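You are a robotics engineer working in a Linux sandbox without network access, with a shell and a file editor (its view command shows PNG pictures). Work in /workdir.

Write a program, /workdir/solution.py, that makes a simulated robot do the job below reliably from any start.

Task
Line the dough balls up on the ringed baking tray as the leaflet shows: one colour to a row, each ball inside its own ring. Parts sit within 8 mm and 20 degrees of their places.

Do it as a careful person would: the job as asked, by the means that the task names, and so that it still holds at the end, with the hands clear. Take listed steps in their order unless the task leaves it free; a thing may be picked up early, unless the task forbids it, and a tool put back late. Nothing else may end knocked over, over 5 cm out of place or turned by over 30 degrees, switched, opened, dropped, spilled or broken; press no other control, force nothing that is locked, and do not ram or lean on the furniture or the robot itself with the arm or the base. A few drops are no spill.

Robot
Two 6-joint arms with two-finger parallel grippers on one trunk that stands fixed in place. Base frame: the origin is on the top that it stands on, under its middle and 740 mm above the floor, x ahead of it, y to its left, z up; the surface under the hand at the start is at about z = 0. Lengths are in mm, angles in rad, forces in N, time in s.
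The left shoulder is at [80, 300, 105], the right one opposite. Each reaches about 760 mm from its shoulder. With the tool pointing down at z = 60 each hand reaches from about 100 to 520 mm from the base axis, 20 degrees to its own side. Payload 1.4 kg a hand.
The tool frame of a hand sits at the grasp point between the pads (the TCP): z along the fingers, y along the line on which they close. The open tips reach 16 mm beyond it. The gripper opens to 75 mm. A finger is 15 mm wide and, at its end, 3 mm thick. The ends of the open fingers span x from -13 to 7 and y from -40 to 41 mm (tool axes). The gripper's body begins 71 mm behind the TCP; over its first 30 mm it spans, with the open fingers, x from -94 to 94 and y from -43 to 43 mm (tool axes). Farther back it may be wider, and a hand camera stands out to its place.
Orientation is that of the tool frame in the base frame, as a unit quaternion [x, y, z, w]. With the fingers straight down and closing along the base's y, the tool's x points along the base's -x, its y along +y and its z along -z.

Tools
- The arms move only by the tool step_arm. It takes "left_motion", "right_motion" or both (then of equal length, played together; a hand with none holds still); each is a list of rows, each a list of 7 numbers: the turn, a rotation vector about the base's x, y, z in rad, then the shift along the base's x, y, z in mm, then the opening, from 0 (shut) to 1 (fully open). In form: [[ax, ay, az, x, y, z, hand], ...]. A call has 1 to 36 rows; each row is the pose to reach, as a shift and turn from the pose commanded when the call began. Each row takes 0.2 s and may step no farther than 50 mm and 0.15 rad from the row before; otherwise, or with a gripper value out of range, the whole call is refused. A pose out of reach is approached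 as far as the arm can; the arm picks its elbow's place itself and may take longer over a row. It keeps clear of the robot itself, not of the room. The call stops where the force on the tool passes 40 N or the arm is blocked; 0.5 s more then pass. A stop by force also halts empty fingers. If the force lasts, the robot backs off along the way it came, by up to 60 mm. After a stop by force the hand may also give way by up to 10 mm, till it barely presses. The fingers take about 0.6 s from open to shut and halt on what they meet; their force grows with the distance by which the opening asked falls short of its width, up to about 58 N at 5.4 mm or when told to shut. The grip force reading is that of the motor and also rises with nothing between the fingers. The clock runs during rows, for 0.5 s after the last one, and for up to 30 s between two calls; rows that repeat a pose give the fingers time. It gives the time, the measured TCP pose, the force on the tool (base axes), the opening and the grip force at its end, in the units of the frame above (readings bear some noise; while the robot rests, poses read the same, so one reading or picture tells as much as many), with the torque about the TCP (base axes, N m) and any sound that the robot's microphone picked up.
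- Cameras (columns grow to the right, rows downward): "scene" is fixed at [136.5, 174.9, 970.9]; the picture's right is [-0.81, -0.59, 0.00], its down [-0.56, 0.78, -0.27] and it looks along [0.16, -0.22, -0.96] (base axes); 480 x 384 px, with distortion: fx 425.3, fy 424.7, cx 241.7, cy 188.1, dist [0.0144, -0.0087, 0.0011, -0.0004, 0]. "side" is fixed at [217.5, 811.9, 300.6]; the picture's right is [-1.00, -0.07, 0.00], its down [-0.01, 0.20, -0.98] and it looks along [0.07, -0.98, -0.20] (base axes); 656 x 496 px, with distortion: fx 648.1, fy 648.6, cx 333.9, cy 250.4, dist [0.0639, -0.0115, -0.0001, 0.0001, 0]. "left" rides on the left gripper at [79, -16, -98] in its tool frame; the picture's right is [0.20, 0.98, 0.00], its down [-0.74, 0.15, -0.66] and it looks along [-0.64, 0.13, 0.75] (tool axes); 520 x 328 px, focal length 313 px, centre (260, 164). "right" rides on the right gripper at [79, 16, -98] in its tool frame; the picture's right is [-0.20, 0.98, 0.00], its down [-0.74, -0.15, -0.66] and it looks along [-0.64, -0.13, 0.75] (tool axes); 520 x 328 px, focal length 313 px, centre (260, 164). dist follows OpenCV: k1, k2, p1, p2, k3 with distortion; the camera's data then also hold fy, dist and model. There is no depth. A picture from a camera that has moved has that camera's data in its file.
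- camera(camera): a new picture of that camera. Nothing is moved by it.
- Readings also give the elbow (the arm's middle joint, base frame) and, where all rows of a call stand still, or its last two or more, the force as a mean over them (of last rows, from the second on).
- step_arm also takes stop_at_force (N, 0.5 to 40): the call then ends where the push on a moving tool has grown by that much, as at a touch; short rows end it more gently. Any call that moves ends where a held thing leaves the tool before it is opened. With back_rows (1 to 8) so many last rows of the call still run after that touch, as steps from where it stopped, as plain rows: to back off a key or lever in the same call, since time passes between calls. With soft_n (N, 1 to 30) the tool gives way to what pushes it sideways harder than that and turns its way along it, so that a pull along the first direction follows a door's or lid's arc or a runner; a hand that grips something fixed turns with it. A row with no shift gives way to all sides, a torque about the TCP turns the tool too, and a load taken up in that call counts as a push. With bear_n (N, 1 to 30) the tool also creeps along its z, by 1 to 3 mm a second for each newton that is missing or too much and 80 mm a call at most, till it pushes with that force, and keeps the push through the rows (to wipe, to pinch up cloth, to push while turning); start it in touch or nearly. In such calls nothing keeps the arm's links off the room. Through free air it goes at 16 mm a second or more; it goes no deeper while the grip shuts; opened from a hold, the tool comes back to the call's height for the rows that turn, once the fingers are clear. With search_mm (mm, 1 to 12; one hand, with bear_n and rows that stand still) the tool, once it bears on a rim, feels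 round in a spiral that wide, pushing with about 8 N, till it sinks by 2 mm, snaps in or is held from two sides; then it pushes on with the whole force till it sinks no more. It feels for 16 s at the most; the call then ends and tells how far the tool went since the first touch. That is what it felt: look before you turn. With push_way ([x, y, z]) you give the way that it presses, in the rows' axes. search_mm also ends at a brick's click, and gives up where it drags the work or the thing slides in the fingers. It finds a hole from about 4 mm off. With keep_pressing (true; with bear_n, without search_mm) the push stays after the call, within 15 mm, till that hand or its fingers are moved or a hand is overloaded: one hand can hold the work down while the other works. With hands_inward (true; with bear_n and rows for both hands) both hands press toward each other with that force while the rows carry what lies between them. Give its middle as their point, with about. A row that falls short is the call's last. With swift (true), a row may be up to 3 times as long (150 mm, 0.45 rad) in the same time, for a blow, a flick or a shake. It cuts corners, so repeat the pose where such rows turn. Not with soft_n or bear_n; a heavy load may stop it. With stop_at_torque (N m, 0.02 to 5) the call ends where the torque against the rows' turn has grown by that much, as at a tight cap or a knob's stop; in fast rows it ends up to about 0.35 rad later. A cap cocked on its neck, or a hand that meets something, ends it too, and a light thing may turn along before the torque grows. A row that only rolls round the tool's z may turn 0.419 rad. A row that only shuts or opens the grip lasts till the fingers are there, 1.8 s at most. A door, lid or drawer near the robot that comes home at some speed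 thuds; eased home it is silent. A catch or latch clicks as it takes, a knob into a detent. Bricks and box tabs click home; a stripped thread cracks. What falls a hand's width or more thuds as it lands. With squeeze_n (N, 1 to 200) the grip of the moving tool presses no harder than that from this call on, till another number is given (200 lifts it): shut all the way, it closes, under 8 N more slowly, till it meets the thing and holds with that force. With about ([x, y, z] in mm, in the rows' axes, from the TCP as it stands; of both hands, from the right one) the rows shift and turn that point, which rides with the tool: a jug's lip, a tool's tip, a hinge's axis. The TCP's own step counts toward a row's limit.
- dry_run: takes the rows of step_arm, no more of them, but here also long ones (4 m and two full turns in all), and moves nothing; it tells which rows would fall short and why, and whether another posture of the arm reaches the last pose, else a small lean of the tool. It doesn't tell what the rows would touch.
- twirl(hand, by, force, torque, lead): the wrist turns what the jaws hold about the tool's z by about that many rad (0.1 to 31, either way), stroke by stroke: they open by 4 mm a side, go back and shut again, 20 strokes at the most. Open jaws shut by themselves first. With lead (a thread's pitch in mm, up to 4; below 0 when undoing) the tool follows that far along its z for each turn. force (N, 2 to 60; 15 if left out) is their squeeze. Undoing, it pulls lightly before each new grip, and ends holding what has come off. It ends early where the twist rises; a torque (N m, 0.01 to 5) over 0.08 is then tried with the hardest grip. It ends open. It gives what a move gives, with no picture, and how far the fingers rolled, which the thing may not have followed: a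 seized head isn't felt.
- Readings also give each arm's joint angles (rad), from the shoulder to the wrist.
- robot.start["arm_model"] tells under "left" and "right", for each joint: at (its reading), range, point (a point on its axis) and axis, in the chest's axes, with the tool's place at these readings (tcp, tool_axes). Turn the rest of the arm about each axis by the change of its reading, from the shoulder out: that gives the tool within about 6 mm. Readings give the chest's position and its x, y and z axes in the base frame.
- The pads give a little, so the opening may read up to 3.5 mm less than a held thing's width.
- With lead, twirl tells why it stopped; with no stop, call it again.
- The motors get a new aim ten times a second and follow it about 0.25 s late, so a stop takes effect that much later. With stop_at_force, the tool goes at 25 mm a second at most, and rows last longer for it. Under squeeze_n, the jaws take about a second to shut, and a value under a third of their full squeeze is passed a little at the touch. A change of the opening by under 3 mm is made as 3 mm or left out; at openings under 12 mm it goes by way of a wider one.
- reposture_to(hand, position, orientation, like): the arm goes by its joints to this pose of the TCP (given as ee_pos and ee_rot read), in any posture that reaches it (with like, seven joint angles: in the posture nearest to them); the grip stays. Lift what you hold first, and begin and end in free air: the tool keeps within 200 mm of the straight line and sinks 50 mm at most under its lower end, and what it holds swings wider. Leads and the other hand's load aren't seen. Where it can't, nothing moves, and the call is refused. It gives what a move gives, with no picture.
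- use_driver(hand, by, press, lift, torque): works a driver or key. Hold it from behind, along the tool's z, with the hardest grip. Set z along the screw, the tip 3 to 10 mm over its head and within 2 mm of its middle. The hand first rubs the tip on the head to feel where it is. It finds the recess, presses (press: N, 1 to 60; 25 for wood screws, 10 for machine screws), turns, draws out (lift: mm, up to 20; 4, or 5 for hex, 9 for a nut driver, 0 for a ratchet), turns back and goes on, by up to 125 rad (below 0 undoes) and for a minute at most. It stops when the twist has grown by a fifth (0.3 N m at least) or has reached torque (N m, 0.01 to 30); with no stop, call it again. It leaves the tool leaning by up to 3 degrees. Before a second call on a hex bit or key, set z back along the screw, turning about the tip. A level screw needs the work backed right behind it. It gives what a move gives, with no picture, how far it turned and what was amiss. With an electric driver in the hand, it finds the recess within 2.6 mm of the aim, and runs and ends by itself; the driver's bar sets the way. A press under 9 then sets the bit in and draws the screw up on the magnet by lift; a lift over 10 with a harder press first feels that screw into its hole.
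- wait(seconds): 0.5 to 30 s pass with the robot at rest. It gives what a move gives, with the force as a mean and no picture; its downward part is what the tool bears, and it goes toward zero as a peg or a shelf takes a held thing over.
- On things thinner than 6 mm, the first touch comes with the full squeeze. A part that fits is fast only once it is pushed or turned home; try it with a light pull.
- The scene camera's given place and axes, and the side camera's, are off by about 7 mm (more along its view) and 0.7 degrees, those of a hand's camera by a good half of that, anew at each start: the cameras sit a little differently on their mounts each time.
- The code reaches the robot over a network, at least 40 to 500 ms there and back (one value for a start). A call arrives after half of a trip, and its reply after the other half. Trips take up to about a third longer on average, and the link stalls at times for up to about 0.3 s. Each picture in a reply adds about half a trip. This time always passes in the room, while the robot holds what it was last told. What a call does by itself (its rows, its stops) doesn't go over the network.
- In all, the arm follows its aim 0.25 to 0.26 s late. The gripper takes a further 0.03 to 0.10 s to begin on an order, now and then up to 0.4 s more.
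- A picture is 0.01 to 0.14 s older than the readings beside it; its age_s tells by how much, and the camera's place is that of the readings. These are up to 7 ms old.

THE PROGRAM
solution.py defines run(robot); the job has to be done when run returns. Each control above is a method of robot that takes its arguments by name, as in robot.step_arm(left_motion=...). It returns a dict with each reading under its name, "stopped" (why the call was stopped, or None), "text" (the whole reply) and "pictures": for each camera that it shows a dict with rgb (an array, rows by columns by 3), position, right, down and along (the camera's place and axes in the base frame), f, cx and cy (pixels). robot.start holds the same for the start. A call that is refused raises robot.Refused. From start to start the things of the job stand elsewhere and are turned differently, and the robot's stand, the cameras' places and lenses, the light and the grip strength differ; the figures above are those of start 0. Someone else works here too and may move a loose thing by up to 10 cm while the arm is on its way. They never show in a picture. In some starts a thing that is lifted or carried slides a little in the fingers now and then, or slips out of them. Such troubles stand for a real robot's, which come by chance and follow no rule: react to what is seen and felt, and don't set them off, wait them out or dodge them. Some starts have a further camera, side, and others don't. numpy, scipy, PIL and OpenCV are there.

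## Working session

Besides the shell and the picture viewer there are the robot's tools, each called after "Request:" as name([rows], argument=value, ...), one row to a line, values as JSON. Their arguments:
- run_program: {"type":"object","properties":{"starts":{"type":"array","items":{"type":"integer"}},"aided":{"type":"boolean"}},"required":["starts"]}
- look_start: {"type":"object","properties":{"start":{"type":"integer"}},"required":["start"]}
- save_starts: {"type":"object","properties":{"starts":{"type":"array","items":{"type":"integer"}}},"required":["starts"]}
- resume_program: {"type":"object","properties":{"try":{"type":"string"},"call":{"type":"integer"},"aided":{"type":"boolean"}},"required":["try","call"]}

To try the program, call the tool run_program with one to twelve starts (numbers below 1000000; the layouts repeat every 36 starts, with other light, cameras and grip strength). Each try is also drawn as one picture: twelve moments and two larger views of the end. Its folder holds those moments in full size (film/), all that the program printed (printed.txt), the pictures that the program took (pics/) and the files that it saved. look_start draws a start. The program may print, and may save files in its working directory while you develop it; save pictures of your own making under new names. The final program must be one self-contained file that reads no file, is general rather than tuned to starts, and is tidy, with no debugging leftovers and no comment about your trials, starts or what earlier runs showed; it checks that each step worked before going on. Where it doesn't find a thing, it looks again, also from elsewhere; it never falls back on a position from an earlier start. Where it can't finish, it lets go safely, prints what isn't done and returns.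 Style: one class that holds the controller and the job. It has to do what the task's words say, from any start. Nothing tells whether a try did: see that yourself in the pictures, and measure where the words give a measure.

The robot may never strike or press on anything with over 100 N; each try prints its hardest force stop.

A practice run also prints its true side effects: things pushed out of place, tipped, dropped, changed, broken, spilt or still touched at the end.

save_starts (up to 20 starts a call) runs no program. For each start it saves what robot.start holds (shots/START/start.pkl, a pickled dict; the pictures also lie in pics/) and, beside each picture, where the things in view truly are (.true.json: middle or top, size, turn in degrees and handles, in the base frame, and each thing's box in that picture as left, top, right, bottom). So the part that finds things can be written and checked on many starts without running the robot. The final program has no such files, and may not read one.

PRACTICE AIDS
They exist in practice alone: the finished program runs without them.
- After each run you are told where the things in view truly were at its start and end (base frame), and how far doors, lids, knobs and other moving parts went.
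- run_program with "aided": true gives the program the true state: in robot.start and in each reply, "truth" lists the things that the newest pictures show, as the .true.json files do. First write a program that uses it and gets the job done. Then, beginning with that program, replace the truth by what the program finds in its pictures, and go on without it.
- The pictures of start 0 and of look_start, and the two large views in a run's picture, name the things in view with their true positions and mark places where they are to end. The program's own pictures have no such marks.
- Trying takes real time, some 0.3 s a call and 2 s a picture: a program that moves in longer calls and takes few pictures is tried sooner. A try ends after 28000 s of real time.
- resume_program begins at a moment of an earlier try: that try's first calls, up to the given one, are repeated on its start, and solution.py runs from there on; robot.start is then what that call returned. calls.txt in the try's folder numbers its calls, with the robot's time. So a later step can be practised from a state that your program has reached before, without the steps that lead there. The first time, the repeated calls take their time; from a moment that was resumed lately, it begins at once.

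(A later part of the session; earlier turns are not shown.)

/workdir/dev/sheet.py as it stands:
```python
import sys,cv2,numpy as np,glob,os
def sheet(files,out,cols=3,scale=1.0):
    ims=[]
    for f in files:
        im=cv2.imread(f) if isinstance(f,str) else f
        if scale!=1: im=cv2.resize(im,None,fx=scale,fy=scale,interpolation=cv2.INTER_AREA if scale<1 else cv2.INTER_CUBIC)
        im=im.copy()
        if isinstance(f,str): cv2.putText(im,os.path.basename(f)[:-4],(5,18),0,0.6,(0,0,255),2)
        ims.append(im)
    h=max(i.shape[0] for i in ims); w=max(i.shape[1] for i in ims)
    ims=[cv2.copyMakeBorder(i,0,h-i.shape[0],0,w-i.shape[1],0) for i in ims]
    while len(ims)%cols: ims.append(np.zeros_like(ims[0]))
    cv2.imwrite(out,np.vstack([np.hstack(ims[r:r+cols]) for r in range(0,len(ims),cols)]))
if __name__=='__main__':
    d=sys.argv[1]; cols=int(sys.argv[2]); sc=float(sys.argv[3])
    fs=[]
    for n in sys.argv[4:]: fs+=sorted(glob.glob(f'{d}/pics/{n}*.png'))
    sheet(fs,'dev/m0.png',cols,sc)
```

Request:
run_program(starts=[15], aided=true)

```text
start 15: the program crashed; ended at 64 s after 39 calls; force stops 0; side effects: plain broken; picture: runs/016_start15/film.png
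truly, at the start (base frame, mm): ringed baking tray middle [243.0, 524.0, 14.0], turned 168.0 degrees; chilled dough ball middle [232.0, 224.0, 16.0], turned -13.0 degrees; chilled dough ball middle [354.0, 276.0, 16.0], turned 84.0 degrees; chilled dough ball middle [286.0, 157.0, 16.0], turned 130.0 degrees; chilled dough ball middle [345.0, 155.0, 16.0], turned -137.0 degrees; chilled dough ball middle [287.0, 220.0, 16.0], turned -92.0 degrees; chilled dough ball middle [405.0, 90.0, 16.0], turned -3.0 degrees; chilled dough ball middle [350.0, 216.0, 16.0], turned -160.0 degrees; chilled dough ball middle [344.0, 94.0, 16.0], turned -110.0 degrees; chilled dough ball middle [289.0, 282.0, 16.0], turned -173.0 degrees; chilled dough ball middle [224.0, 99.0, 16.0], turned -111.0 degrees; chilled dough ball middle [229.0, 158.0, 16.0], turned -89.0 degrees; chilled dough ball middle [285.0, 94.0, 16.0], turned -69.0 degrees; chilled dough ball middle [408.0, 214.0, 16.0], turned -19.0 degrees; chilled dough ball middle [234.0, 285.0, 16.0], turned 175.0 degrees; chilled dough ball middle [410.0, 277.0, 16.0], turned -45.0 degrees
truly, at the end (base frame, mm): ringed baking tray middle [243.0, 524.0, 14.0], turned 168.0 degrees; chilled dough ball middle [232.0, 224.0, 16.0], turned -13.0 degrees; chilled dough ball middle [353.0, 276.0, 16.0], turned 84.0 degrees; chilled dough ball middle [286.0, 157.0, 16.0], turned 130.0 degrees; chilled dough ball middle [345.0, 155.0, 16.0], turned -137.0 degrees; chilled dough ball middle [287.0, 220.0, 16.0], turned -92.0 degrees; chilled dough ball middle [405.0, 90.0, 16.0], turned -3.0 degrees; chilled dough ball middle [350.0, 216.0, 16.0], turned -160.0 degrees; chilled dough ball middle [344.0, 94.0, 16.0], turned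 -110.0 degrees; chilled dough ball middle [289.0, 282.0, 16.0], turned -173.0 degrees; chilled dough ball middle [224.0, 99.0, 16.0], turned -111.0 degrees; chilled dough ball middle [229.0, 158.0, 16.0], turned -89.0 degrees; chilled dough ball middle [285.0, 94.0, 16.0], turned -69.0 degrees; chilled dough ball middle [408.0, 214.0, 16.0], turned -19.0 degrees; chilled dough ball middle [234.0, 285.0, 16.0], turned 175.0 degrees; chilled dough ball middle [410.0, 277.0, 16.0], turned -45.0 degrees
25 0 y k 3 [-1.9  1.  28.8] 24.9/0.1 > [-1.5  0.3  8.9] 25.2/0.8 Fz 3.5 up [-1.5  0.4  8.9] 25.2/1.3 after [-1.2 -0.1  0.3] 1.00
Traceback (most recent call last):
  File "solution.py", line 1048, in run
    shift([0,0,-24.]); go([40,40]); shift([0,0,22.]); go([w,w]); v=J.look(h); c0=c; c=J.follow(v,ball.colour,c)
                                                                                      ~~~~~~~~^^^^^^^^^^^^^^^^^
  File "solution.py", line 1004, in follow
    c = super().follow(v, colour, centre); s.robot.say("   ball raw-prior", s.last.centre - centre, "%.2f" % s.last.roundness, "tool", v.turn.inv().apply(c - v.tcp)); return c
  File "solution.py", line 259, in follow
    raise RuntimeError(f"the {colour} ball is no longer under the hand")
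RuntimeError: the yellow ball is no longer under the hand
```

```bash
cd /workdir; cat runs/016_start15/printed.txt | head -12
```

```text
25 0 y k 3 [-1.9  1.  28.8] 24.9/0.1 > [-1.5  0.3  8.9] 25.2/0.8 Fz 3.5 up [-1.5  0.4  8.9] 25.2/1.3 after [-1.2 -0.1  0.3] 1.00
Traceback (most recent call last):
  File "solution.py", line 1048, in run
    shift([0,0,-24.]); go([40,40]); shift([0,0,22.]); go([w,w]); v=J.look(h); c0=c; c=J.follow(v,ball.colour,c)
                                                                                      ~~~~~~~~^^^^^^^^^^^^^^^^^
  File "solution.py", line 1004, in follow
    c = super().follow(v, colour, centre); s.robot.say("   ball raw-prior", s.last.centre - centre, "%.2f" % s.last.roundness, "tool", v.turn.inv().apply(c - v.tcp)); return c
  File "solution.py", line 259, in follow
```

```bash
cd /workdir; cat runs/016_start15/trace.txt | tail -12 | cut -c1-160; python3 - <<'E'
import sys,glob; sys.path.insert(0,'dev')
import cv2
from sheet import sheet
fs=sorted(glob.glob('runs/016_start15/pics/*left.png'),key=lambda f:int(f.split('/')[-1].split('_')[0]))[-8:]
print(fs)
ims=[cv2.resize(cv2.imread(f)[50:220,180:350],None,fx=2.2,fy=2.2,interpolation=cv2.INTER_CUBIC) for f in fs]
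sheet(ims,'dev/m0.png',4,1)
E
```

```text
   7.0 MOUNT left [2.5, -0.5, -1.8]
   7.0 MOUNT right [-1.5, 0.1, -1.1]
   7.0 SURVEY 15 empty [0, 1, 2, 3, 4, 5, 6, 7, 8, 9, 10, 11, 12, 13, 14] ('tray', [225.0, 515.0], -13, 'off', [223.6, 232.7, 285.4, 284.7, 165.4, 355.5, 347.9,
  18.0 REGISTER [20.3, 7.9, 0.0]
  25.6    ball raw-prior [0.4, -1.0, -0.2] 0.88 tool [-3.7, -1.5, 30.2]
  27.9    ball raw-prior [-0.4, -0.0, 0.2] 0.92 tool [-2.2, -0.3, 28.8]
  30.1    ball raw-prior [-0.1, -0.2, 0.3] 0.95 tool [-1.9, 1.0, 28.8]
  44.5    ball raw-prior [-1.2, -0.1, 0.3] 1.00 tool [-0.0, 1.1, 28.0]
  46.8    ball raw-prior [-0.3, -0.5, 0.6] 1.00 tool [0.4, 1.0, 28.7]
  49.0    ball raw-prior [0.3, 0.9, -0.5] 0.94 tool [-2.8, 0.7, 29.9]
['runs/016_start15/pics/024_left.png', 'runs/016_start15/pics/026_left.png', 'runs/016_start15/pics/033_left.png', 'runs/016_start15/pics/035_left.png', 'runs/016_start15/pics/037_left.png', 'runs/016_start15/pics/040_left.png', 'runs/016_start15/pics/042_left.png', 'runs/016_start15/pics/049_left.png']
```

View /workdir/dev/m0.png

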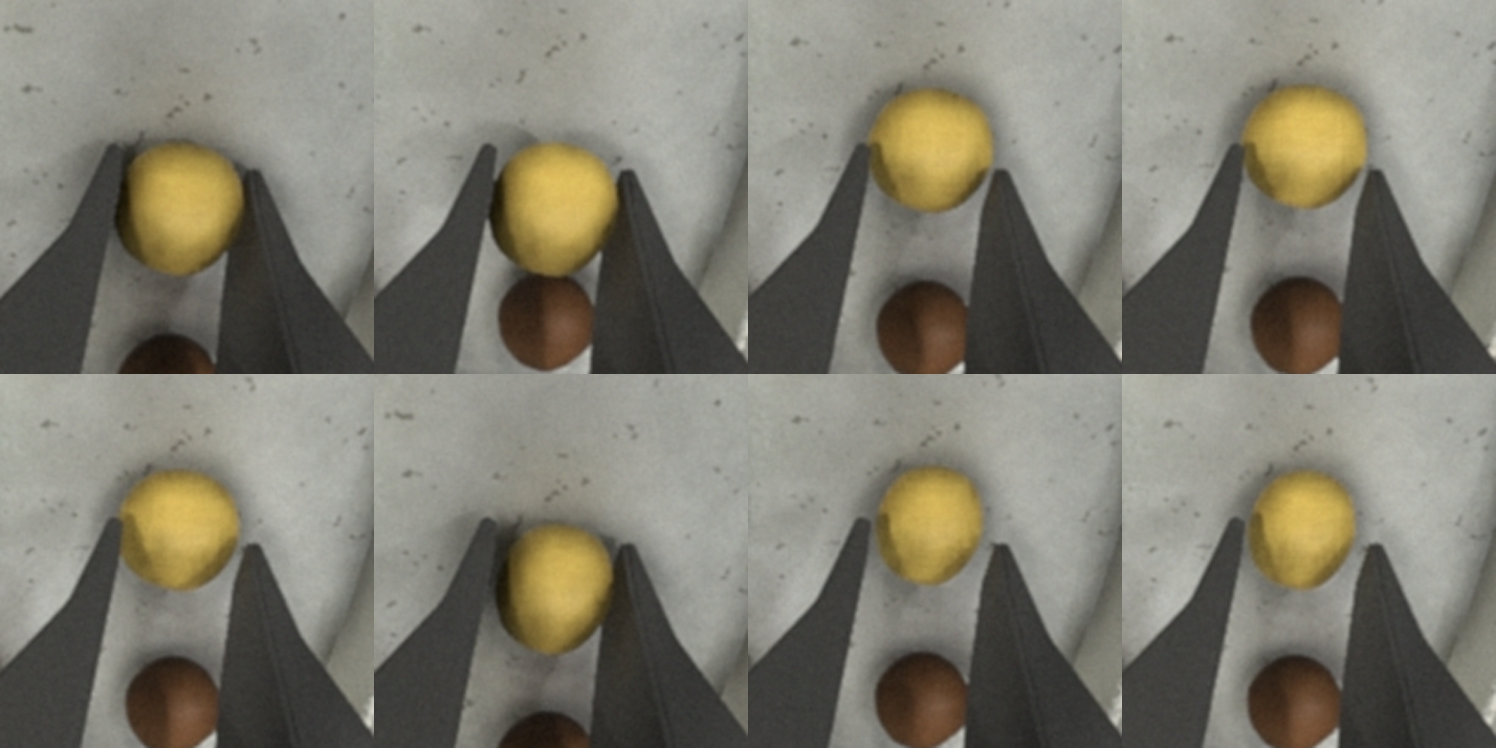

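```bash
cd /workdir; ls; ls dev; cat dev/tail.py; echo -------; cat dev/tail2.py
```

```text
dev
pics
runs
shots
solution.py
start0
geo.py
job.py
job_v1.py
m0.png
m1.png
m2.png
mont.py
mont2.py
p1.py
p2.py
p3.py
plansim.py
rv.py
s0.png
sheet.py
t1.py
t10.py
t11.py
t2.py
t3.py
t4.py
t5.py
t6.py
t7.py
t8.py
t9.py
tail.py
tail2.py


# ---- debug tail
import pickle as _pickle, time as _time
class _Robot:
    def __init__(s, robot):
        s.r, s.start, s.Refused, s.log, s.n, s.f, s.t = robot, robot.start, robot.Refused, [], 0, open("trace.txt", "w", buffering=1), 0
    def say(s, *a):
        print("%6.1f" % s.t, *[np.round(x, 1).tolist() if isinstance(x, (np.ndarray, float, np.floating)) else x for x in a], file=s.f)
    def __getattr__(s, name):
        def call(**k):
            r = getattr(s.r, name)(**k); s.n += 1; s.t = r.get("t", s.t)
            if name == "camera": s.pic = s.n
            if r.get("stopped"): s.say("STOP", s.n, r["stopped"])
            for line in r["text"].split("\n"):
                if "short" in line or "sound" in line or "heard" in line: s.say("TEXT", s.n, name, line[:260])
            s.log.append((s.n, name, k, {a: ({c: {x: y for x, y in p.items() if x != "rgb"} for c, p in b.items()} if a == "pictures" else b) for a, b in r.items() if a != "text"}))
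            return r
        return call
class _Job(DoughBallJob):
    def attempt(s, m):
        s.robot.say("MOVE", m.hand, m.ball.colour, m.ball.xy, "r", s.polar(m.hand, m.ball.xy)[0], np.degrees(ATTITUDES[m.pick]), "->", m.goal, "r", s.polar(m.hand, m.goal)[0], np.degrees(ATTITUDES[m.place]), "ring", m.ring, "cost", m.cost)
        ok = super().attempt(m)
        s.robot.say("  END", ok, "dev", m.ball.xy - m.goal); return ok
    def close_in(s, hand, miss, pause_height):
        s.robot.say("   miss", s.robot.pic, miss, "at", np.array(s.reading[hand + "_ee_pos"]), "aim-read", s.aim[hand][0] - s.reading[hand + "_ee_pos"]); super().close_in(hand, miss, pause_height)
    def set_width(s, hand, w):
        super().set_width(hand, w); s.robot.say("  width", s.robot.pic, s.reading[hand + "_grip_width"], "N", s.reading[hand + "_grasp_force"], "z", s.reading[hand + "_ee_pos"][2], "F", s.reading[hand + "_contact_force"], "fix", s.fixes[-1].offset)
    def find_held_ball(s, v):
        old = s.held.in_tool.copy(); c = super().find_held_ball(v); s.robot.say("   held", old, "->", s.held.in_tool, "raw", v.turn.inv().apply(s.last.centre - v.tcp), "%.2f" % s.last.roundness); return c
    def refit_ball(s, *a):
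        s.last = super().refit_ball(*a); return s.last
    def follow(s, v, colour, centre):
        c = super().follow(v, colour, centre); s.robot.say("   ball raw-prior", s.last.centre - centre, "%.2f" % s.last.roundness, "tool", v.turn.inv().apply(c - v.tcp)); return c
    def follow_ring(s, v, ring, tray):
        t = s.fit_rings(v, s.dark_lines(v), RING_GRID - RING_GRID[ring], tray.origin, tray.turn)
        s.robot.say("   ring", t.origin, "ypr", np.degrees(t.turn.as_euler("ZYX") - [s.ringed.yaw, 0, 0]), "own %.2f found %.1f vis %.1f" % (t.found[ring], t.found.sum(), t.visible[t.visible > .7].sum()), "score %.1f" % getattr(tray, "score", 0))
        return super().follow_ring(v, ring, tray)
    def survey(s):
        super().survey(); s.robot.say("SURVEY", len(s.balls), "empty", s.empty_rings(), None if s.rings is None else ("tray", s.ringed.centre.round().tolist(), round(float(np.degrees(s.ringed.yaw))), "off", np.round([norm(s.rings - b.xy, axis=1).min() for b in s.balls], 1).tolist()))
    def calibrate_mount(s, hand):
        super().calibrate_mount(hand); s.robot.say("MOUNT", hand, s.mount[hand].error)
    def register_map(s):
        super().register_map(); s.robot.say("REGISTER", s.fixes[-1].offset)
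def run(robot):
    r = _Robot(robot)
    try: _Job(r).run()
    finally: _pickle.dump((r.start, r.log), open("log.pkl", "wb"))
-------

def run(robot):
    r=_Robot(robot); J=_Job(r); J.prepare()
    h=J.active
    def fmt(): return '%.1f/%.1f%s'%(J.reading[h+'_grip_width'],J.reading[h+'_grasp_force'],'!' if J.reading['stopped'] else '')
    def go(ws,**k):
        J.width[h]=ws[-1]
        J.reading=r.step_arm(**{h+'_motion':[[0.]*6+[w/75] for w in ws]},**k)
        if J.reading['stopped']: J.adopt_measured_pose(h)
        return fmt()
    def shift(step,stride=14.):
        way = J.stance[h] + np.linspace(0, 1, 10)[:, None] * np.r_[step, 0, 0]
        try: J.play({h: J.paced(h, way, stride)}, 2)
        except RuntimeError as e: print('  ',str(e)[:110])
    balls=iter(sorted(J.balls,key=lambda b:abs(J.polar(h,b.xy)[0]-280)))
    tool=lambda v,c:v.turn.inv().apply(c-v.tcp)
    for w,e in ((25,0),(25,1),(25,-2),(25,2),(25,3),(24,0),(24,1.5),(25.8,0),(25.8,-2),(25,-4)):
        ball=next(balls); J.lift(h)
        J.travel({h:J.stance_over(h,ball.xy,26)}); go([w,w]); v=J.look(h); c=J.identify(v,ball); out=[]
        for rep in range(2):
            for k in range(4):
                miss=c-v.tcp-v.turn.apply([-2,e+.5,29])
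                m=v.turn.inv().apply(miss)
                if abs(m[1])<.6 and abs(m[0])<2 and abs(m[2])<2.5: break
                shift(miss*(1 if norm(miss)>5 else .8)); v=J.look(h); c=J.follow(v,ball.colour,c)
            t0=tool(v,c); s0=fmt(); f0=np.array(J.reading[h+'_contact_force'])
            shift(v.turn.apply([0,0,t0[2]-7.5]),5.); s1=fmt(); f1=np.array(J.reading[h+'_contact_force'])-f0
            v=J.look(h); b=J.refit_ball(v,v.tcp+v.turn.apply([-2,0,7.5]),v.turn.as_matrix()*SQUEEZED_AXES); t1=tool(v,b.centre)
            shift([0,0,25.]); s2=fmt(); v=J.look(h); b=J.refit_ball(v,v.tcp+v.turn.apply([-2,0,7.5]),v.turn.as_matrix()*SQUEEZED_AXES); t2=tool(v,b.centre) if b else np.zeros(3)
            shift([0,0,-24.]); go([40,40]); shift([0,0,22.]); go([w,w]); v=J.look(h); c0=c; c=J.follow(v,ball.colour,c)
            print(w,e,ball.colour[0],'k',k,t0.round(1),s0,'>',t1.round(1),s1,'Fz %.1f'%f1[2],'up',t2.round(1),s2,'after',(J.last.centre-c0).round(1),'%.2f'%J.last.roundness)
    J.lift(h)
    f=open('cycles.txt','w')
    for rep in range(3):
        ball=next(balls); J.lift(h); J.width[h]=46
        J.travel({h:J.stance_over(h,ball.xy,31)}); v=J.look(h); c=J.identify(v,ball)
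        for _ in range(2):
            J.close_in(h,c-v.tcp-v.turn.apply(GRIP_POINT),20.); v=J.look(h); c=J.follow(v,ball.colour,c)
        r0=norm(J.last.centre-v.position); out=[]
        for k in range(15):
            go([70]); out.append(go([25,25]))
        go([46]); v=J.look(h); b=J.refit_ball(v,c,np.diag(BALL_AXES)); print('far','%.0f %.2f'%(norm(b.centre-v.position)-r0,b.roundness),*out)
    J.lift(h)
```

```bash
cd /workdir; wc -l dev/job.py; sed -n 1,420p dev/job.py
```

```text
970 dev/job.py
"""Lines the dough balls up on the ringed baking tray, one colour to a row.

The scene camera gives a coarse map of the trays and the balls. Each pick and
each set-down is then steered by the camera on the hand. A ball that no arm can
take all the way is put down where both arms reach, and the other arm takes it on.
Lengths are in mm and angles in rad. A stance is (x, y, z, lean, roll): the TCP,
how far the fingers point away from the arm's base, and their turn about themselves.
"""
from itertools import product
from types import SimpleNamespace as Record

import cv2
import numpy as np
from numpy.linalg import norm
from scipy.ndimage import binary_fill_holes, gaussian_filter1d, map_coordinates, maximum_filter
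from scipy.optimize import least_squares
from scipy.sparse.csgraph import connected_components
from scipy.spatial.transform import Rotation

UP = np.array([0.0, 0.0, 1.0])

# The leaflet: colours (with their hues) in the order of its steps, from the far row to the near one.
HUES = {"yellow": 13.0, "green": -29.0, "brown": 35.0}
PER_ROW = 5
RING_COLOURS = [colour for colour in HUES for _ in range(PER_ROW)]

# The things.
BALL_AXES = np.array([13.4, 13.4, 12.5])
SQUEEZED_AXES = np.array([13.55, 12.1, 12.65])
FLOOR_Z, RIM_Z = 3.0, 29.0
BALL_Z = FLOOR_Z + BALL_AXES[2]
RING_RADIUS = 19.8
RING_GRID = np.array([[52.0 * i, 60.0 * j, 0.0] for j in (1, 0, -1) for i in range(-2, 3)])
RINGED_HALF = np.array([144.5, 109.5])
SUPPLY_HALF = np.array([140.0, 140.0])
IN_RING = 5.0

# The robot.
SIDES = {"left": 1, "right": -1}
SHOULDER_OUT, SHOULDER_Z = 20.0, 105.0
UPPER_ARM, FOREARM, HAND_LENGTH, TCP_OFFSET = 264.0, 252.3, 240.3, 44.0
WRIST_BEND = np.radians(12)
FULL_WIDTH = 75.0
FINGERS_DOWN = Rotation.from_quat([0, 1, 0, 0])
FINGER_EDGE = [(-5, 16), (7, 16), (-13, 7), (-2, 7), (8, 7), (-20, 0), (-6, 0), (8, 0),
               (-25, -8), (-8, -8), (9, -8), (-33, -20), (9, -20)]
HAND_OUTLINE = [(-94, -45, -85), (-94, 0, -85), (-94, 45, -85), (-44, -60, -85), (-44, 60, -85),
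                (8, -60, -85), (8, 60, -85), (50, 0, -110), (100, -20, -105), (100, 20, -105)]
# How near to its own base the left hand gets, by roll in degrees; the right hand is its mirror image.
NEAR_LIMIT = ((-105, -88, -60, -45, -30, -15, 0, 15, 33, 50, 70, 88, 105),
              (152, 139, 129, 119, 108, 124, 164, 163, 136, 126, 132, 140, 153))

# How a ball is handled. The grip squeezes it well below the force that dents it.
GRIP_POINT = np.array([-2.0, 0.0, 7.5])
OPEN_WIDTH, GRIP_WIDTH = 46.0, 23.7
LOW_Z, HOVER_Z, HIGH_Z = BALL_Z + GRIP_POINT[2], 70.0, 200.0
ATTITUDES = np.radians(list(product((-10, -5, 0, 5, 10, 16),
                                    (0, 15, -15, 33, -33, 50, -50, 70, -70, 88, -88, 105, -105))))
EXTRA_MOVE_COST = 3.0

# Poses about an arm's base: radius, azimuth (outward positive), height and lean.
PARKED = ((380.0, 2.35, HIGH_Z, 0.35), (280.0, 1.5, HIGH_Z, 0.35))
ASIDE = (280.0, 0.9, HIGH_Z, 0.35)
SEARCH = [(210.0, azimuth, 170.0, 0.0) for azimuth in (1.1, 0.4, -0.3, -0.9)]


class DoughBallJob:
    """The controller and the job. A step that goes wrong raises RuntimeError."""

    def __init__(self, robot):
        self.robot = robot
        self.reading = robot.start
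        self.base = {hand: np.array(robot.start["arm_model"][hand]["point"][0][:2]) for hand in SIDES}
        self.width = dict.fromkeys(SIDES, FULL_WIDTH)
        self.aim, self.stance, self.mount = {}, {}, {}
        for hand in SIDES:
            self.adopt_measured_pose(hand)
            self.mount[hand] = self.nominal_mount(hand)
        self.active = "left"
        self.ringed = self.supply = self.rings = self.clutter = self.held = None
        self.balls, self.fixes, self.penalties = [], [], []

    # ------------------------------------------------------------------ the job

    def run(self):
        try:
            self.prepare()
            self.work()
        except (RuntimeError, self.robot.Refused) as trouble:
            print(f"Cannot go on: {trouble}.")
            self.let_go()
        self.report()

    def prepare(self):
        self.park(PARKED[0])
        for hand in SIDES:
            self.calibrate_mount(hand)
        self.survey()
        if self.supply is None or self.rings is None:
            raise RuntimeError("the trays are nowhere to be seen")
        self.register_map()

    def work(self):
        """Moves balls till a fresh survey finds nothing left to do."""
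        setbacks, surveyed = 0, False
        for _ in range(100):
            move = self.next_move() if setbacks < 15 else None
            if move is None and surveyed:
                return
            surveyed = move is None or not self.attempt(move)
            if surveyed:
                setbacks += 1
                self.survey()
        self.survey()

    def attempt(self, move):
        """Carries out one move; if it fails, lets go and makes that way of doing it less attractive."""
        place, attitude = move.ball.xy, move.pick
        try:
            self.pick(move)
            place, attitude = move.goal, move.place
            self.put_down(move.hand, move.goal, move.place, move.ring)
            return True
        except RuntimeError as trouble:
            print(f"Looking again: {trouble}.")
            alike = abs(ATTITUDES[:, 1] - ATTITUDES[attitude, 1]) < 0.4
            self.penalties.append(Record(hand=move.hand, xy=place, cost=1.5 * alike))
            self.let_go()
            return False

    def let_go(self):
        """Puts back what is still held, opens the fingers and lifts them clear."""
        hand = self.active
        try:
            if self.held is not None:
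                self.lift(hand)
                self.put_down(hand, self.held.ball.xy, self.held.attitude, None)
        except (RuntimeError, self.robot.Refused) as trouble:
            print(f"Could not put the ball back: {trouble}.")
        try:
            if self.held is not None:
                low = LOW_Z + 2 + self.offset(hand, self.stance[hand][:2])[2]
                self.shift(hand, (low - self.stance[hand][2]) * UP)
        except (RuntimeError, self.robot.Refused) as trouble:
            print(f"Could not lower the ball: {trouble}.")
        self.held = None
        try:
            self.set_width(hand, OPEN_WIDTH)
            self.lift(hand)
        except (RuntimeError, self.robot.Refused) as trouble:
            print(f"Could not lift the hand: {trouble}.")

    def report(self):
        missing = [RING_COLOURS[ring] for ring in self.empty_rings()]
        if not missing:
            print("Done: each ball lies in a ring of its colour's row.")
        for colour in HUES:
            if colour in missing:
                print(f"Not done: the {colour} row lacks {missing.count(colour)} of its {PER_ROW} balls.")

    # ------------------------------------------------------------------ picking and putting down

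    def pick(self, move):
        hand, ball = move.hand, move.ball
        self.take_over(hand)
        self.travel({hand: self.stance_over(hand, ball.xy, move.pick)})
        view = self.look(hand)
        centre = self.identify(view, ball)
        height = BALL_Z + self.offset(hand, ball.xy)[2]
        for _ in range(8):
            centre = self.at_height(view, centre, np.clip(centre[2], height - 14, height + 14))
            miss = centre - view.tcp - view.turn.apply(GRIP_POINT)
            if (abs(view.turn.inv().apply(miss)) < (2.5, 2.5, 2.0)).all():
                break
            self.close_in(hand, miss, pause_height=20.0)
            view = self.look(hand)
            centre = self.follow(view, ball.colour, centre)
        else:
            raise RuntimeError(f"the fingers do not come to rest round the {ball.colour} ball")
        self.fixes.append(Record(hand=hand, xy=ball.xy, offset=centre - np.r_[ball.xy, BALL_Z]))
        self.set_width(hand, GRIP_WIDTH)
        in_tool = view.turn.inv().apply(centre - view.tcp) * (1, 0, 1)
        self.held = Record(ball=ball, attitude=move.pick, in_tool=in_tool, gripped_at=in_tool[0])
        self.lift(hand)

    def put_down(self, hand, goal, attitude, ring):
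        """Sets the held ball down at goal on the map, by the printed ring if there is one."""
        ball = self.held.ball
        self.travel({hand: self.stance_over(hand, goal, attitude)})
        view = self.look(hand)
        centre = self.find_held_ball(view)
        rest = np.r_[goal, BALL_Z] + self.offset(hand, goal)
        if ring is not None:
            tray = self.find_ring(view, ring, rest - BALL_AXES[2] * UP)
            rest = tray.origin + BALL_AXES[2] * tray.turn.apply(UP)
        for other in self.find_balls(view):
            apart = norm(self.project(view, other.centre) - self.project(view, centre))
            if other.roundness > 0.5 and apart > 18 and norm(other.centre - rest) < 33:
                raise RuntimeError("another ball lies where this one is to go")
        for count in range(8):
            gap = max(0.5, 4.5 - self.held.in_tool[2])
            miss = rest + gap * UP - centre
            if norm(miss[:2]) < 2.0 + 0.3 * count and abs(miss[2]) < 1.5:
                break
            self.close_in(hand, miss, pause_height=12.0)
            view = self.look(hand)
            centre = self.find_held_ball(view)
            if ring is not None:
                tray = self.follow_ring(view, ring, tray)
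                rest = tray.origin + BALL_AXES[2] * tray.turn.apply(UP)
        else:
            raise RuntimeError(f"the {ball.colour} ball does not come to rest over its place")
        self.set_width(hand, OPEN_WIDTH)
        self.held, ball.xy = None, goal
        self.lift(hand)
        view = self.look(hand)
        centre = self.follow(view, ball.colour, rest)
        if ring is not None:
            self.fixes.append(Record(hand=hand, xy=goal, offset=rest - np.r_[goal, BALL_Z]))
            tray = self.follow_ring(view, ring, tray)
            rest = tray.origin + BALL_AXES[2] * tray.turn.apply(UP)
            centre = self.at_height(view, centre, rest[2])
        ball.xy = goal + (centre - rest)[:2]

    def close_in(self, hand, miss, pause_height):
        """One step toward a place below; it pauses above it till the hand is well over it."""
        across, drop = norm(miss[:2]), -miss[2]
        stay = 0.0
        if drop > pause_height + 10 or (across > 7 and drop > 5):
            stay = min(drop, pause_height)
        gain = 1.0 if drop - stay > 5 else 0.75
        self.shift(hand, gain * (miss + stay * UP))

    def lift(self, hand):
        """Straight up: the joints' friction pushes a rising hand outward, so it aims a little inward."""
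        rise = HOVER_Z - self.stance[hand][2]
        if rise > 5:
            inward = self.base[hand] - self.stance[hand][:2]
            self.shift(hand, np.r_[3 * inward / norm(inward), rise])

    def identify(self, view, ball):
        """The middle of this ball in a hand's view, provided its neighbours lie as the map has them."""
        seen = [other for other in self.find_balls(view) if other.roundness > 0.6]
        expected = ball.xy + self.offset(view.camera, ball.xy)[:2]
        matches = [other for other in seen if other.colour == ball.colour and norm(other.centre[:2] - expected) < 25]
        if not matches:
            raise RuntimeError(f"the {ball.colour} ball is no longer where it was")
        centre = min(matches, key=lambda other: norm(other.centre[:2] - expected)).centre
        for other in seen:
            apart = (other.centre - centre)[:2]
            if norm(apart) < 50 and all(norm(known.xy - ball.xy - apart) > 12 for known in self.balls):
                raise RuntimeError(f"another ball has come near the {ball.colour} one")
        return centre

    def follow(self, view, colour, centre):
        """Finds a resting ball again. Its size gives its distance only roughly, so the old height counts too."""
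        ball = self.refit_ball(view, centre, np.diag(BALL_AXES))
        if ball is None or ball.colour != colour or norm(ball.centre - centre) > 15:
            raise RuntimeError(f"the {colour} ball is no longer under the hand")
        return self.at_height(view, ball.centre, centre[2] + np.clip(0.6 * (ball.centre[2] - centre[2]), -2.5, 2.5))

    def find_held_ball(self, view):
        """The middle of the ball between the fingers, where it may have slid."""
        held = self.held
        centre = view.tcp + view.turn.apply(held.in_tool)
        ball = self.refit_ball(view, centre, view.turn.as_matrix() * SQUEEZED_AXES)
        if ball is None or ball.colour != held.ball.colour or norm(ball.centre - centre) > 20:
            if self.reading[f"{view.camera}_grasp_force"] > 1.5:
                return centre
            self.held = None
            raise RuntimeError(f"the {held.ball.colour} ball has left the fingers")
        # A ball slides mostly along the fingers, so its bearing tells more than its size.
        eye, seen = view.turn.inv().apply([view.position - view.tcp, ball.centre - view.tcp])
        x = np.clip(held.gripped_at, seen[0] - 2.5, seen[0] + 2.5)
        held.in_tool = eye + (seen - eye) * (x - eye[0]) / (seen[0] - eye[0])
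        return view.tcp + view.turn.apply(held.in_tool)

    def find_ring(self, view, ring, expected):
        """The pose of the tray about this ring, provided it lies as the map has it."""
        lines, grid = self.dark_lines(view), RING_GRID - RING_GRID[ring]
        tilts = list(product(np.radians([-5, -2.5, 0, 2.5, 5]), repeat=2))
        yaws = self.ringed.yaw + np.radians(np.arange(-8, 9, 2))
        tray = self.search_rings(view, lines, expected, 140, grid, yaws, tilts, near=22)
        if norm(tray.origin - expected) > 22:
            raise RuntimeError("the ringed tray is no longer where it was")
        return self.follow_ring(view, ring, tray)

    def follow_ring(self, view, ring, tray):
        tray = self.fit_rings(view, self.dark_lines(view), RING_GRID - RING_GRID[ring], tray.origin, tray.turn)
        if tray.found[ring] < 0.2 or tray.found.sum() < 0.5 * tray.visible[tray.visible > 0.7].sum():
            raise RuntimeError("the rings are not where they were")
        return tray

    # ------------------------------------------------------------------ the map

    def viewpoints(self):
        """Views of the table: from the scene camera with the arms out of the way, then from the hands."""
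        for pose in PARKED:
            self.park(pose)
            yield self.look("scene")
        for hand in SIDES:
            for pose in SEARCH:
                self.travel({hand: self.stance_at(hand, *pose)})
                yield self.look(hand)
            self.travel({hand: self.stance_at(hand, *PARKED[0])})

    def survey(self):
        """Maps the trays and the balls anew, from as many viewpoints as it takes."""
        self.balls, self.rings = [], None
        for view in self.viewpoints():
            seen = [Record(colour=ball.colour, roundness=ball.roundness, xy=self.on_map(view, ball.centre, BALL_Z))
                    for ball in self.find_balls(view) if ball.roundness > 0.6]
            if self.supply is None:
                self.map_supply_tray(seen)
            if self.rings is None:
                self.map_ringed_tray(view)
            if self.supply is not None:
                self.map_balls(seen, 12 if view.camera == "scene" else 40)
            if self.rings is not None and len(self.balls) == len(RING_GRID):
                break
        self.park(PARKED[0])

    def on_map(self, view, point, z):
        xy = self.at_height(view, point, z)[:2]
        return xy - self.offset(view.camera, xy)[:2] if view.camera in SIDES else xy

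    def map_supply_tray(self, seen):
        """The balls start evenly spread over their tray, so their outline gives its middle and turn."""
        if len(seen) < 12:
            return
        places = np.array([ball.xy for ball in seen], np.float32)
        _, labels = connected_components(norm(places[:, None] - places, axis=2) < 80)
        batch = places[labels == np.bincount(labels).argmax()]
        if len(batch) < 12:
            return
        outlines = [cv2.minAreaRect(np.delete(batch, stray, 0)) for stray in range(len(batch))]
        centre, _, degrees = min(outlines, key=lambda outline: outline[1][0] * outline[1][1])
        self.supply = Record(centre=np.array(centre), yaw=np.radians(degrees), half=SUPPLY_HALF)

    def map_ringed_tray(self, view):
        """Finds the grid of rings; some ring of each row and each column must be in sight."""
        lines = self.dark_lines(view)
        middle, half = (view.tcp[:2], 400) if view.camera in SIDES else ((300, 0), 800)
        guess = self.search_rings(view, lines, np.r_[middle, FLOOR_Z], half, RING_GRID,
                                  np.radians(np.arange(0, 180, 2)), [(0, 0)])
        tray = self.fit_rings(view, lines, RING_GRID, guess.origin, guess.turn)
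        found = tray.found.reshape(len(HUES), PER_ROW) > 0.45
        if found.sum() < 10 or not (found.any(0).all() and found.any(1).all()):
            return
        rings = np.array([self.on_map(view, ring, FLOOR_Z) for ring in tray.origin + tray.turn.apply(RING_GRID)])
        centre = rings.mean(0)
        # The tray is the same both ways round: the first row is the far one, and stays the same row.
        ahead = centre if self.ringed is None else self.ringed.first_row
        if (rings[:PER_ROW].mean(0) - centre) @ ahead < 0:
            rings = rings[::-1]
        along = rings[PER_ROW - 1::PER_ROW].mean(0) - rings[::PER_ROW].mean(0)
        self.rings = rings
        self.ringed = Record(centre=centre, yaw=np.arctan2(along[1], along[0]), half=RINGED_HALF,
                             first_row=rings[:PER_ROW].mean(0) - centre)

    def map_balls(self, seen, same_within):
        """Takes the likeliest balls of each colour; what else looks like dough at first sight never counts."""
        def stray(ball):
            return max(0.0, min(self.outside(tray, ball.xy) for tray in self.trays()))

        for ball in sorted(seen, key=lambda ball: stray(ball) + 100 * (1 - ball.roundness)):
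            alike = [known for known in self.balls if known.colour == ball.colour]
            known = alike + [other for other in self.clutter or [] if other.colour == ball.colour]
            likely = stray(ball) == 0 or (stray(ball) < 150 and ball.roundness > 0.85)
            if likely and len(alike) < PER_ROW and all(norm(ball.xy - other.xy) > same_within for other in known):
                self.balls.append(ball)
        if self.clutter is None:
            self.clutter = [ball for ball in seen if stray(ball) > 0 and all(ball is not known for known in self.balls)]

    def register_map(self):
        """Learns how far the scene camera's map is off by matching the balls' pattern in a hand's view."""
        hand = min(SIDES, key=lambda hand: norm(self.supply.centre - self.base[hand]))
        radius, azimuth = self.polar(hand, self.supply.centre)
        self.take_over(hand)
        for back in (60, 110, 10):
            self.travel({hand: self.stance_at(hand, max(radius - back, 200), SIDES[hand] * azimuth, 110.0, 0.0)})
            view = self.look(hand)
            seen = [ball for ball in self.find_balls(view) if ball.roundness > 0.7 and norm(ball.centre - view.tcp) < 220]
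            pairs = [(known, ball) for known in self.balls for ball in seen if known.colour == ball.colour]
            shifts = np.array([ball.centre[:2] - known.xy for known, ball in pairs]).reshape(-1, 2)
            agree = (norm(shifts[:, None] - shifts, axis=2) < 14) & (norm(shifts, axis=1) < 75)
            if len(pairs) and agree.sum(1).max() >= max(3, 0.6 * len(seen)):
                shift = np.median(shifts[agree[agree.sum(1).argmax()]], 0)
                self.fixes.append(Record(hand=None, xy=self.supply.centre, offset=np.r_[shift, 0.0]))
                return
        raise RuntimeError("the hand's camera does not see the balls that the scene camera shows")

    def offset(self, hand, xy):
        """How far the hand's readings lie from the map here, going by the visits nearby."""
        if not self.fixes:
            return np.zeros(3)
        trust = {hand: 1.0, None: 0.001}
        weights = [trust.get(fix.hand, 0.02) / (40 + norm(fix.xy - xy)) ** 3 for fix in self.fixes]
        return np.average([fix.offset for fix in self.fixes], 0, weights)

    def trays(self):
        return [tray for tray in (self.supply, self.ringed) if tray is not None]

    @staticmethod
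    def outside(tray, xy):
        """How far points lie outside a tray's rim; below zero inside it."""
        cos, sin = np.cos(tray.yaw), np.sin(tray.yaw)
        return (abs((xy - tray.centre) @ [[cos, -sin], [sin, cos]]) - tray.half).max(-1)

    def home_of(self, ball):
        """The ring of its own row that the ball lies in, if any."""
        if self.rings is None:
            return None
        distances = norm(self.rings - ball.xy, axis=1)
        ring = int(distances.argmin())
        return ring if distances[ring] < IN_RING and RING_COLOURS[ring] == ball.colour else None

    def empty_rings(self):
        filled = [self.home_of(ball) for ball in self.balls]
        return [ring for ring in range(len(RING_GRID)) if ring not in filled]
```

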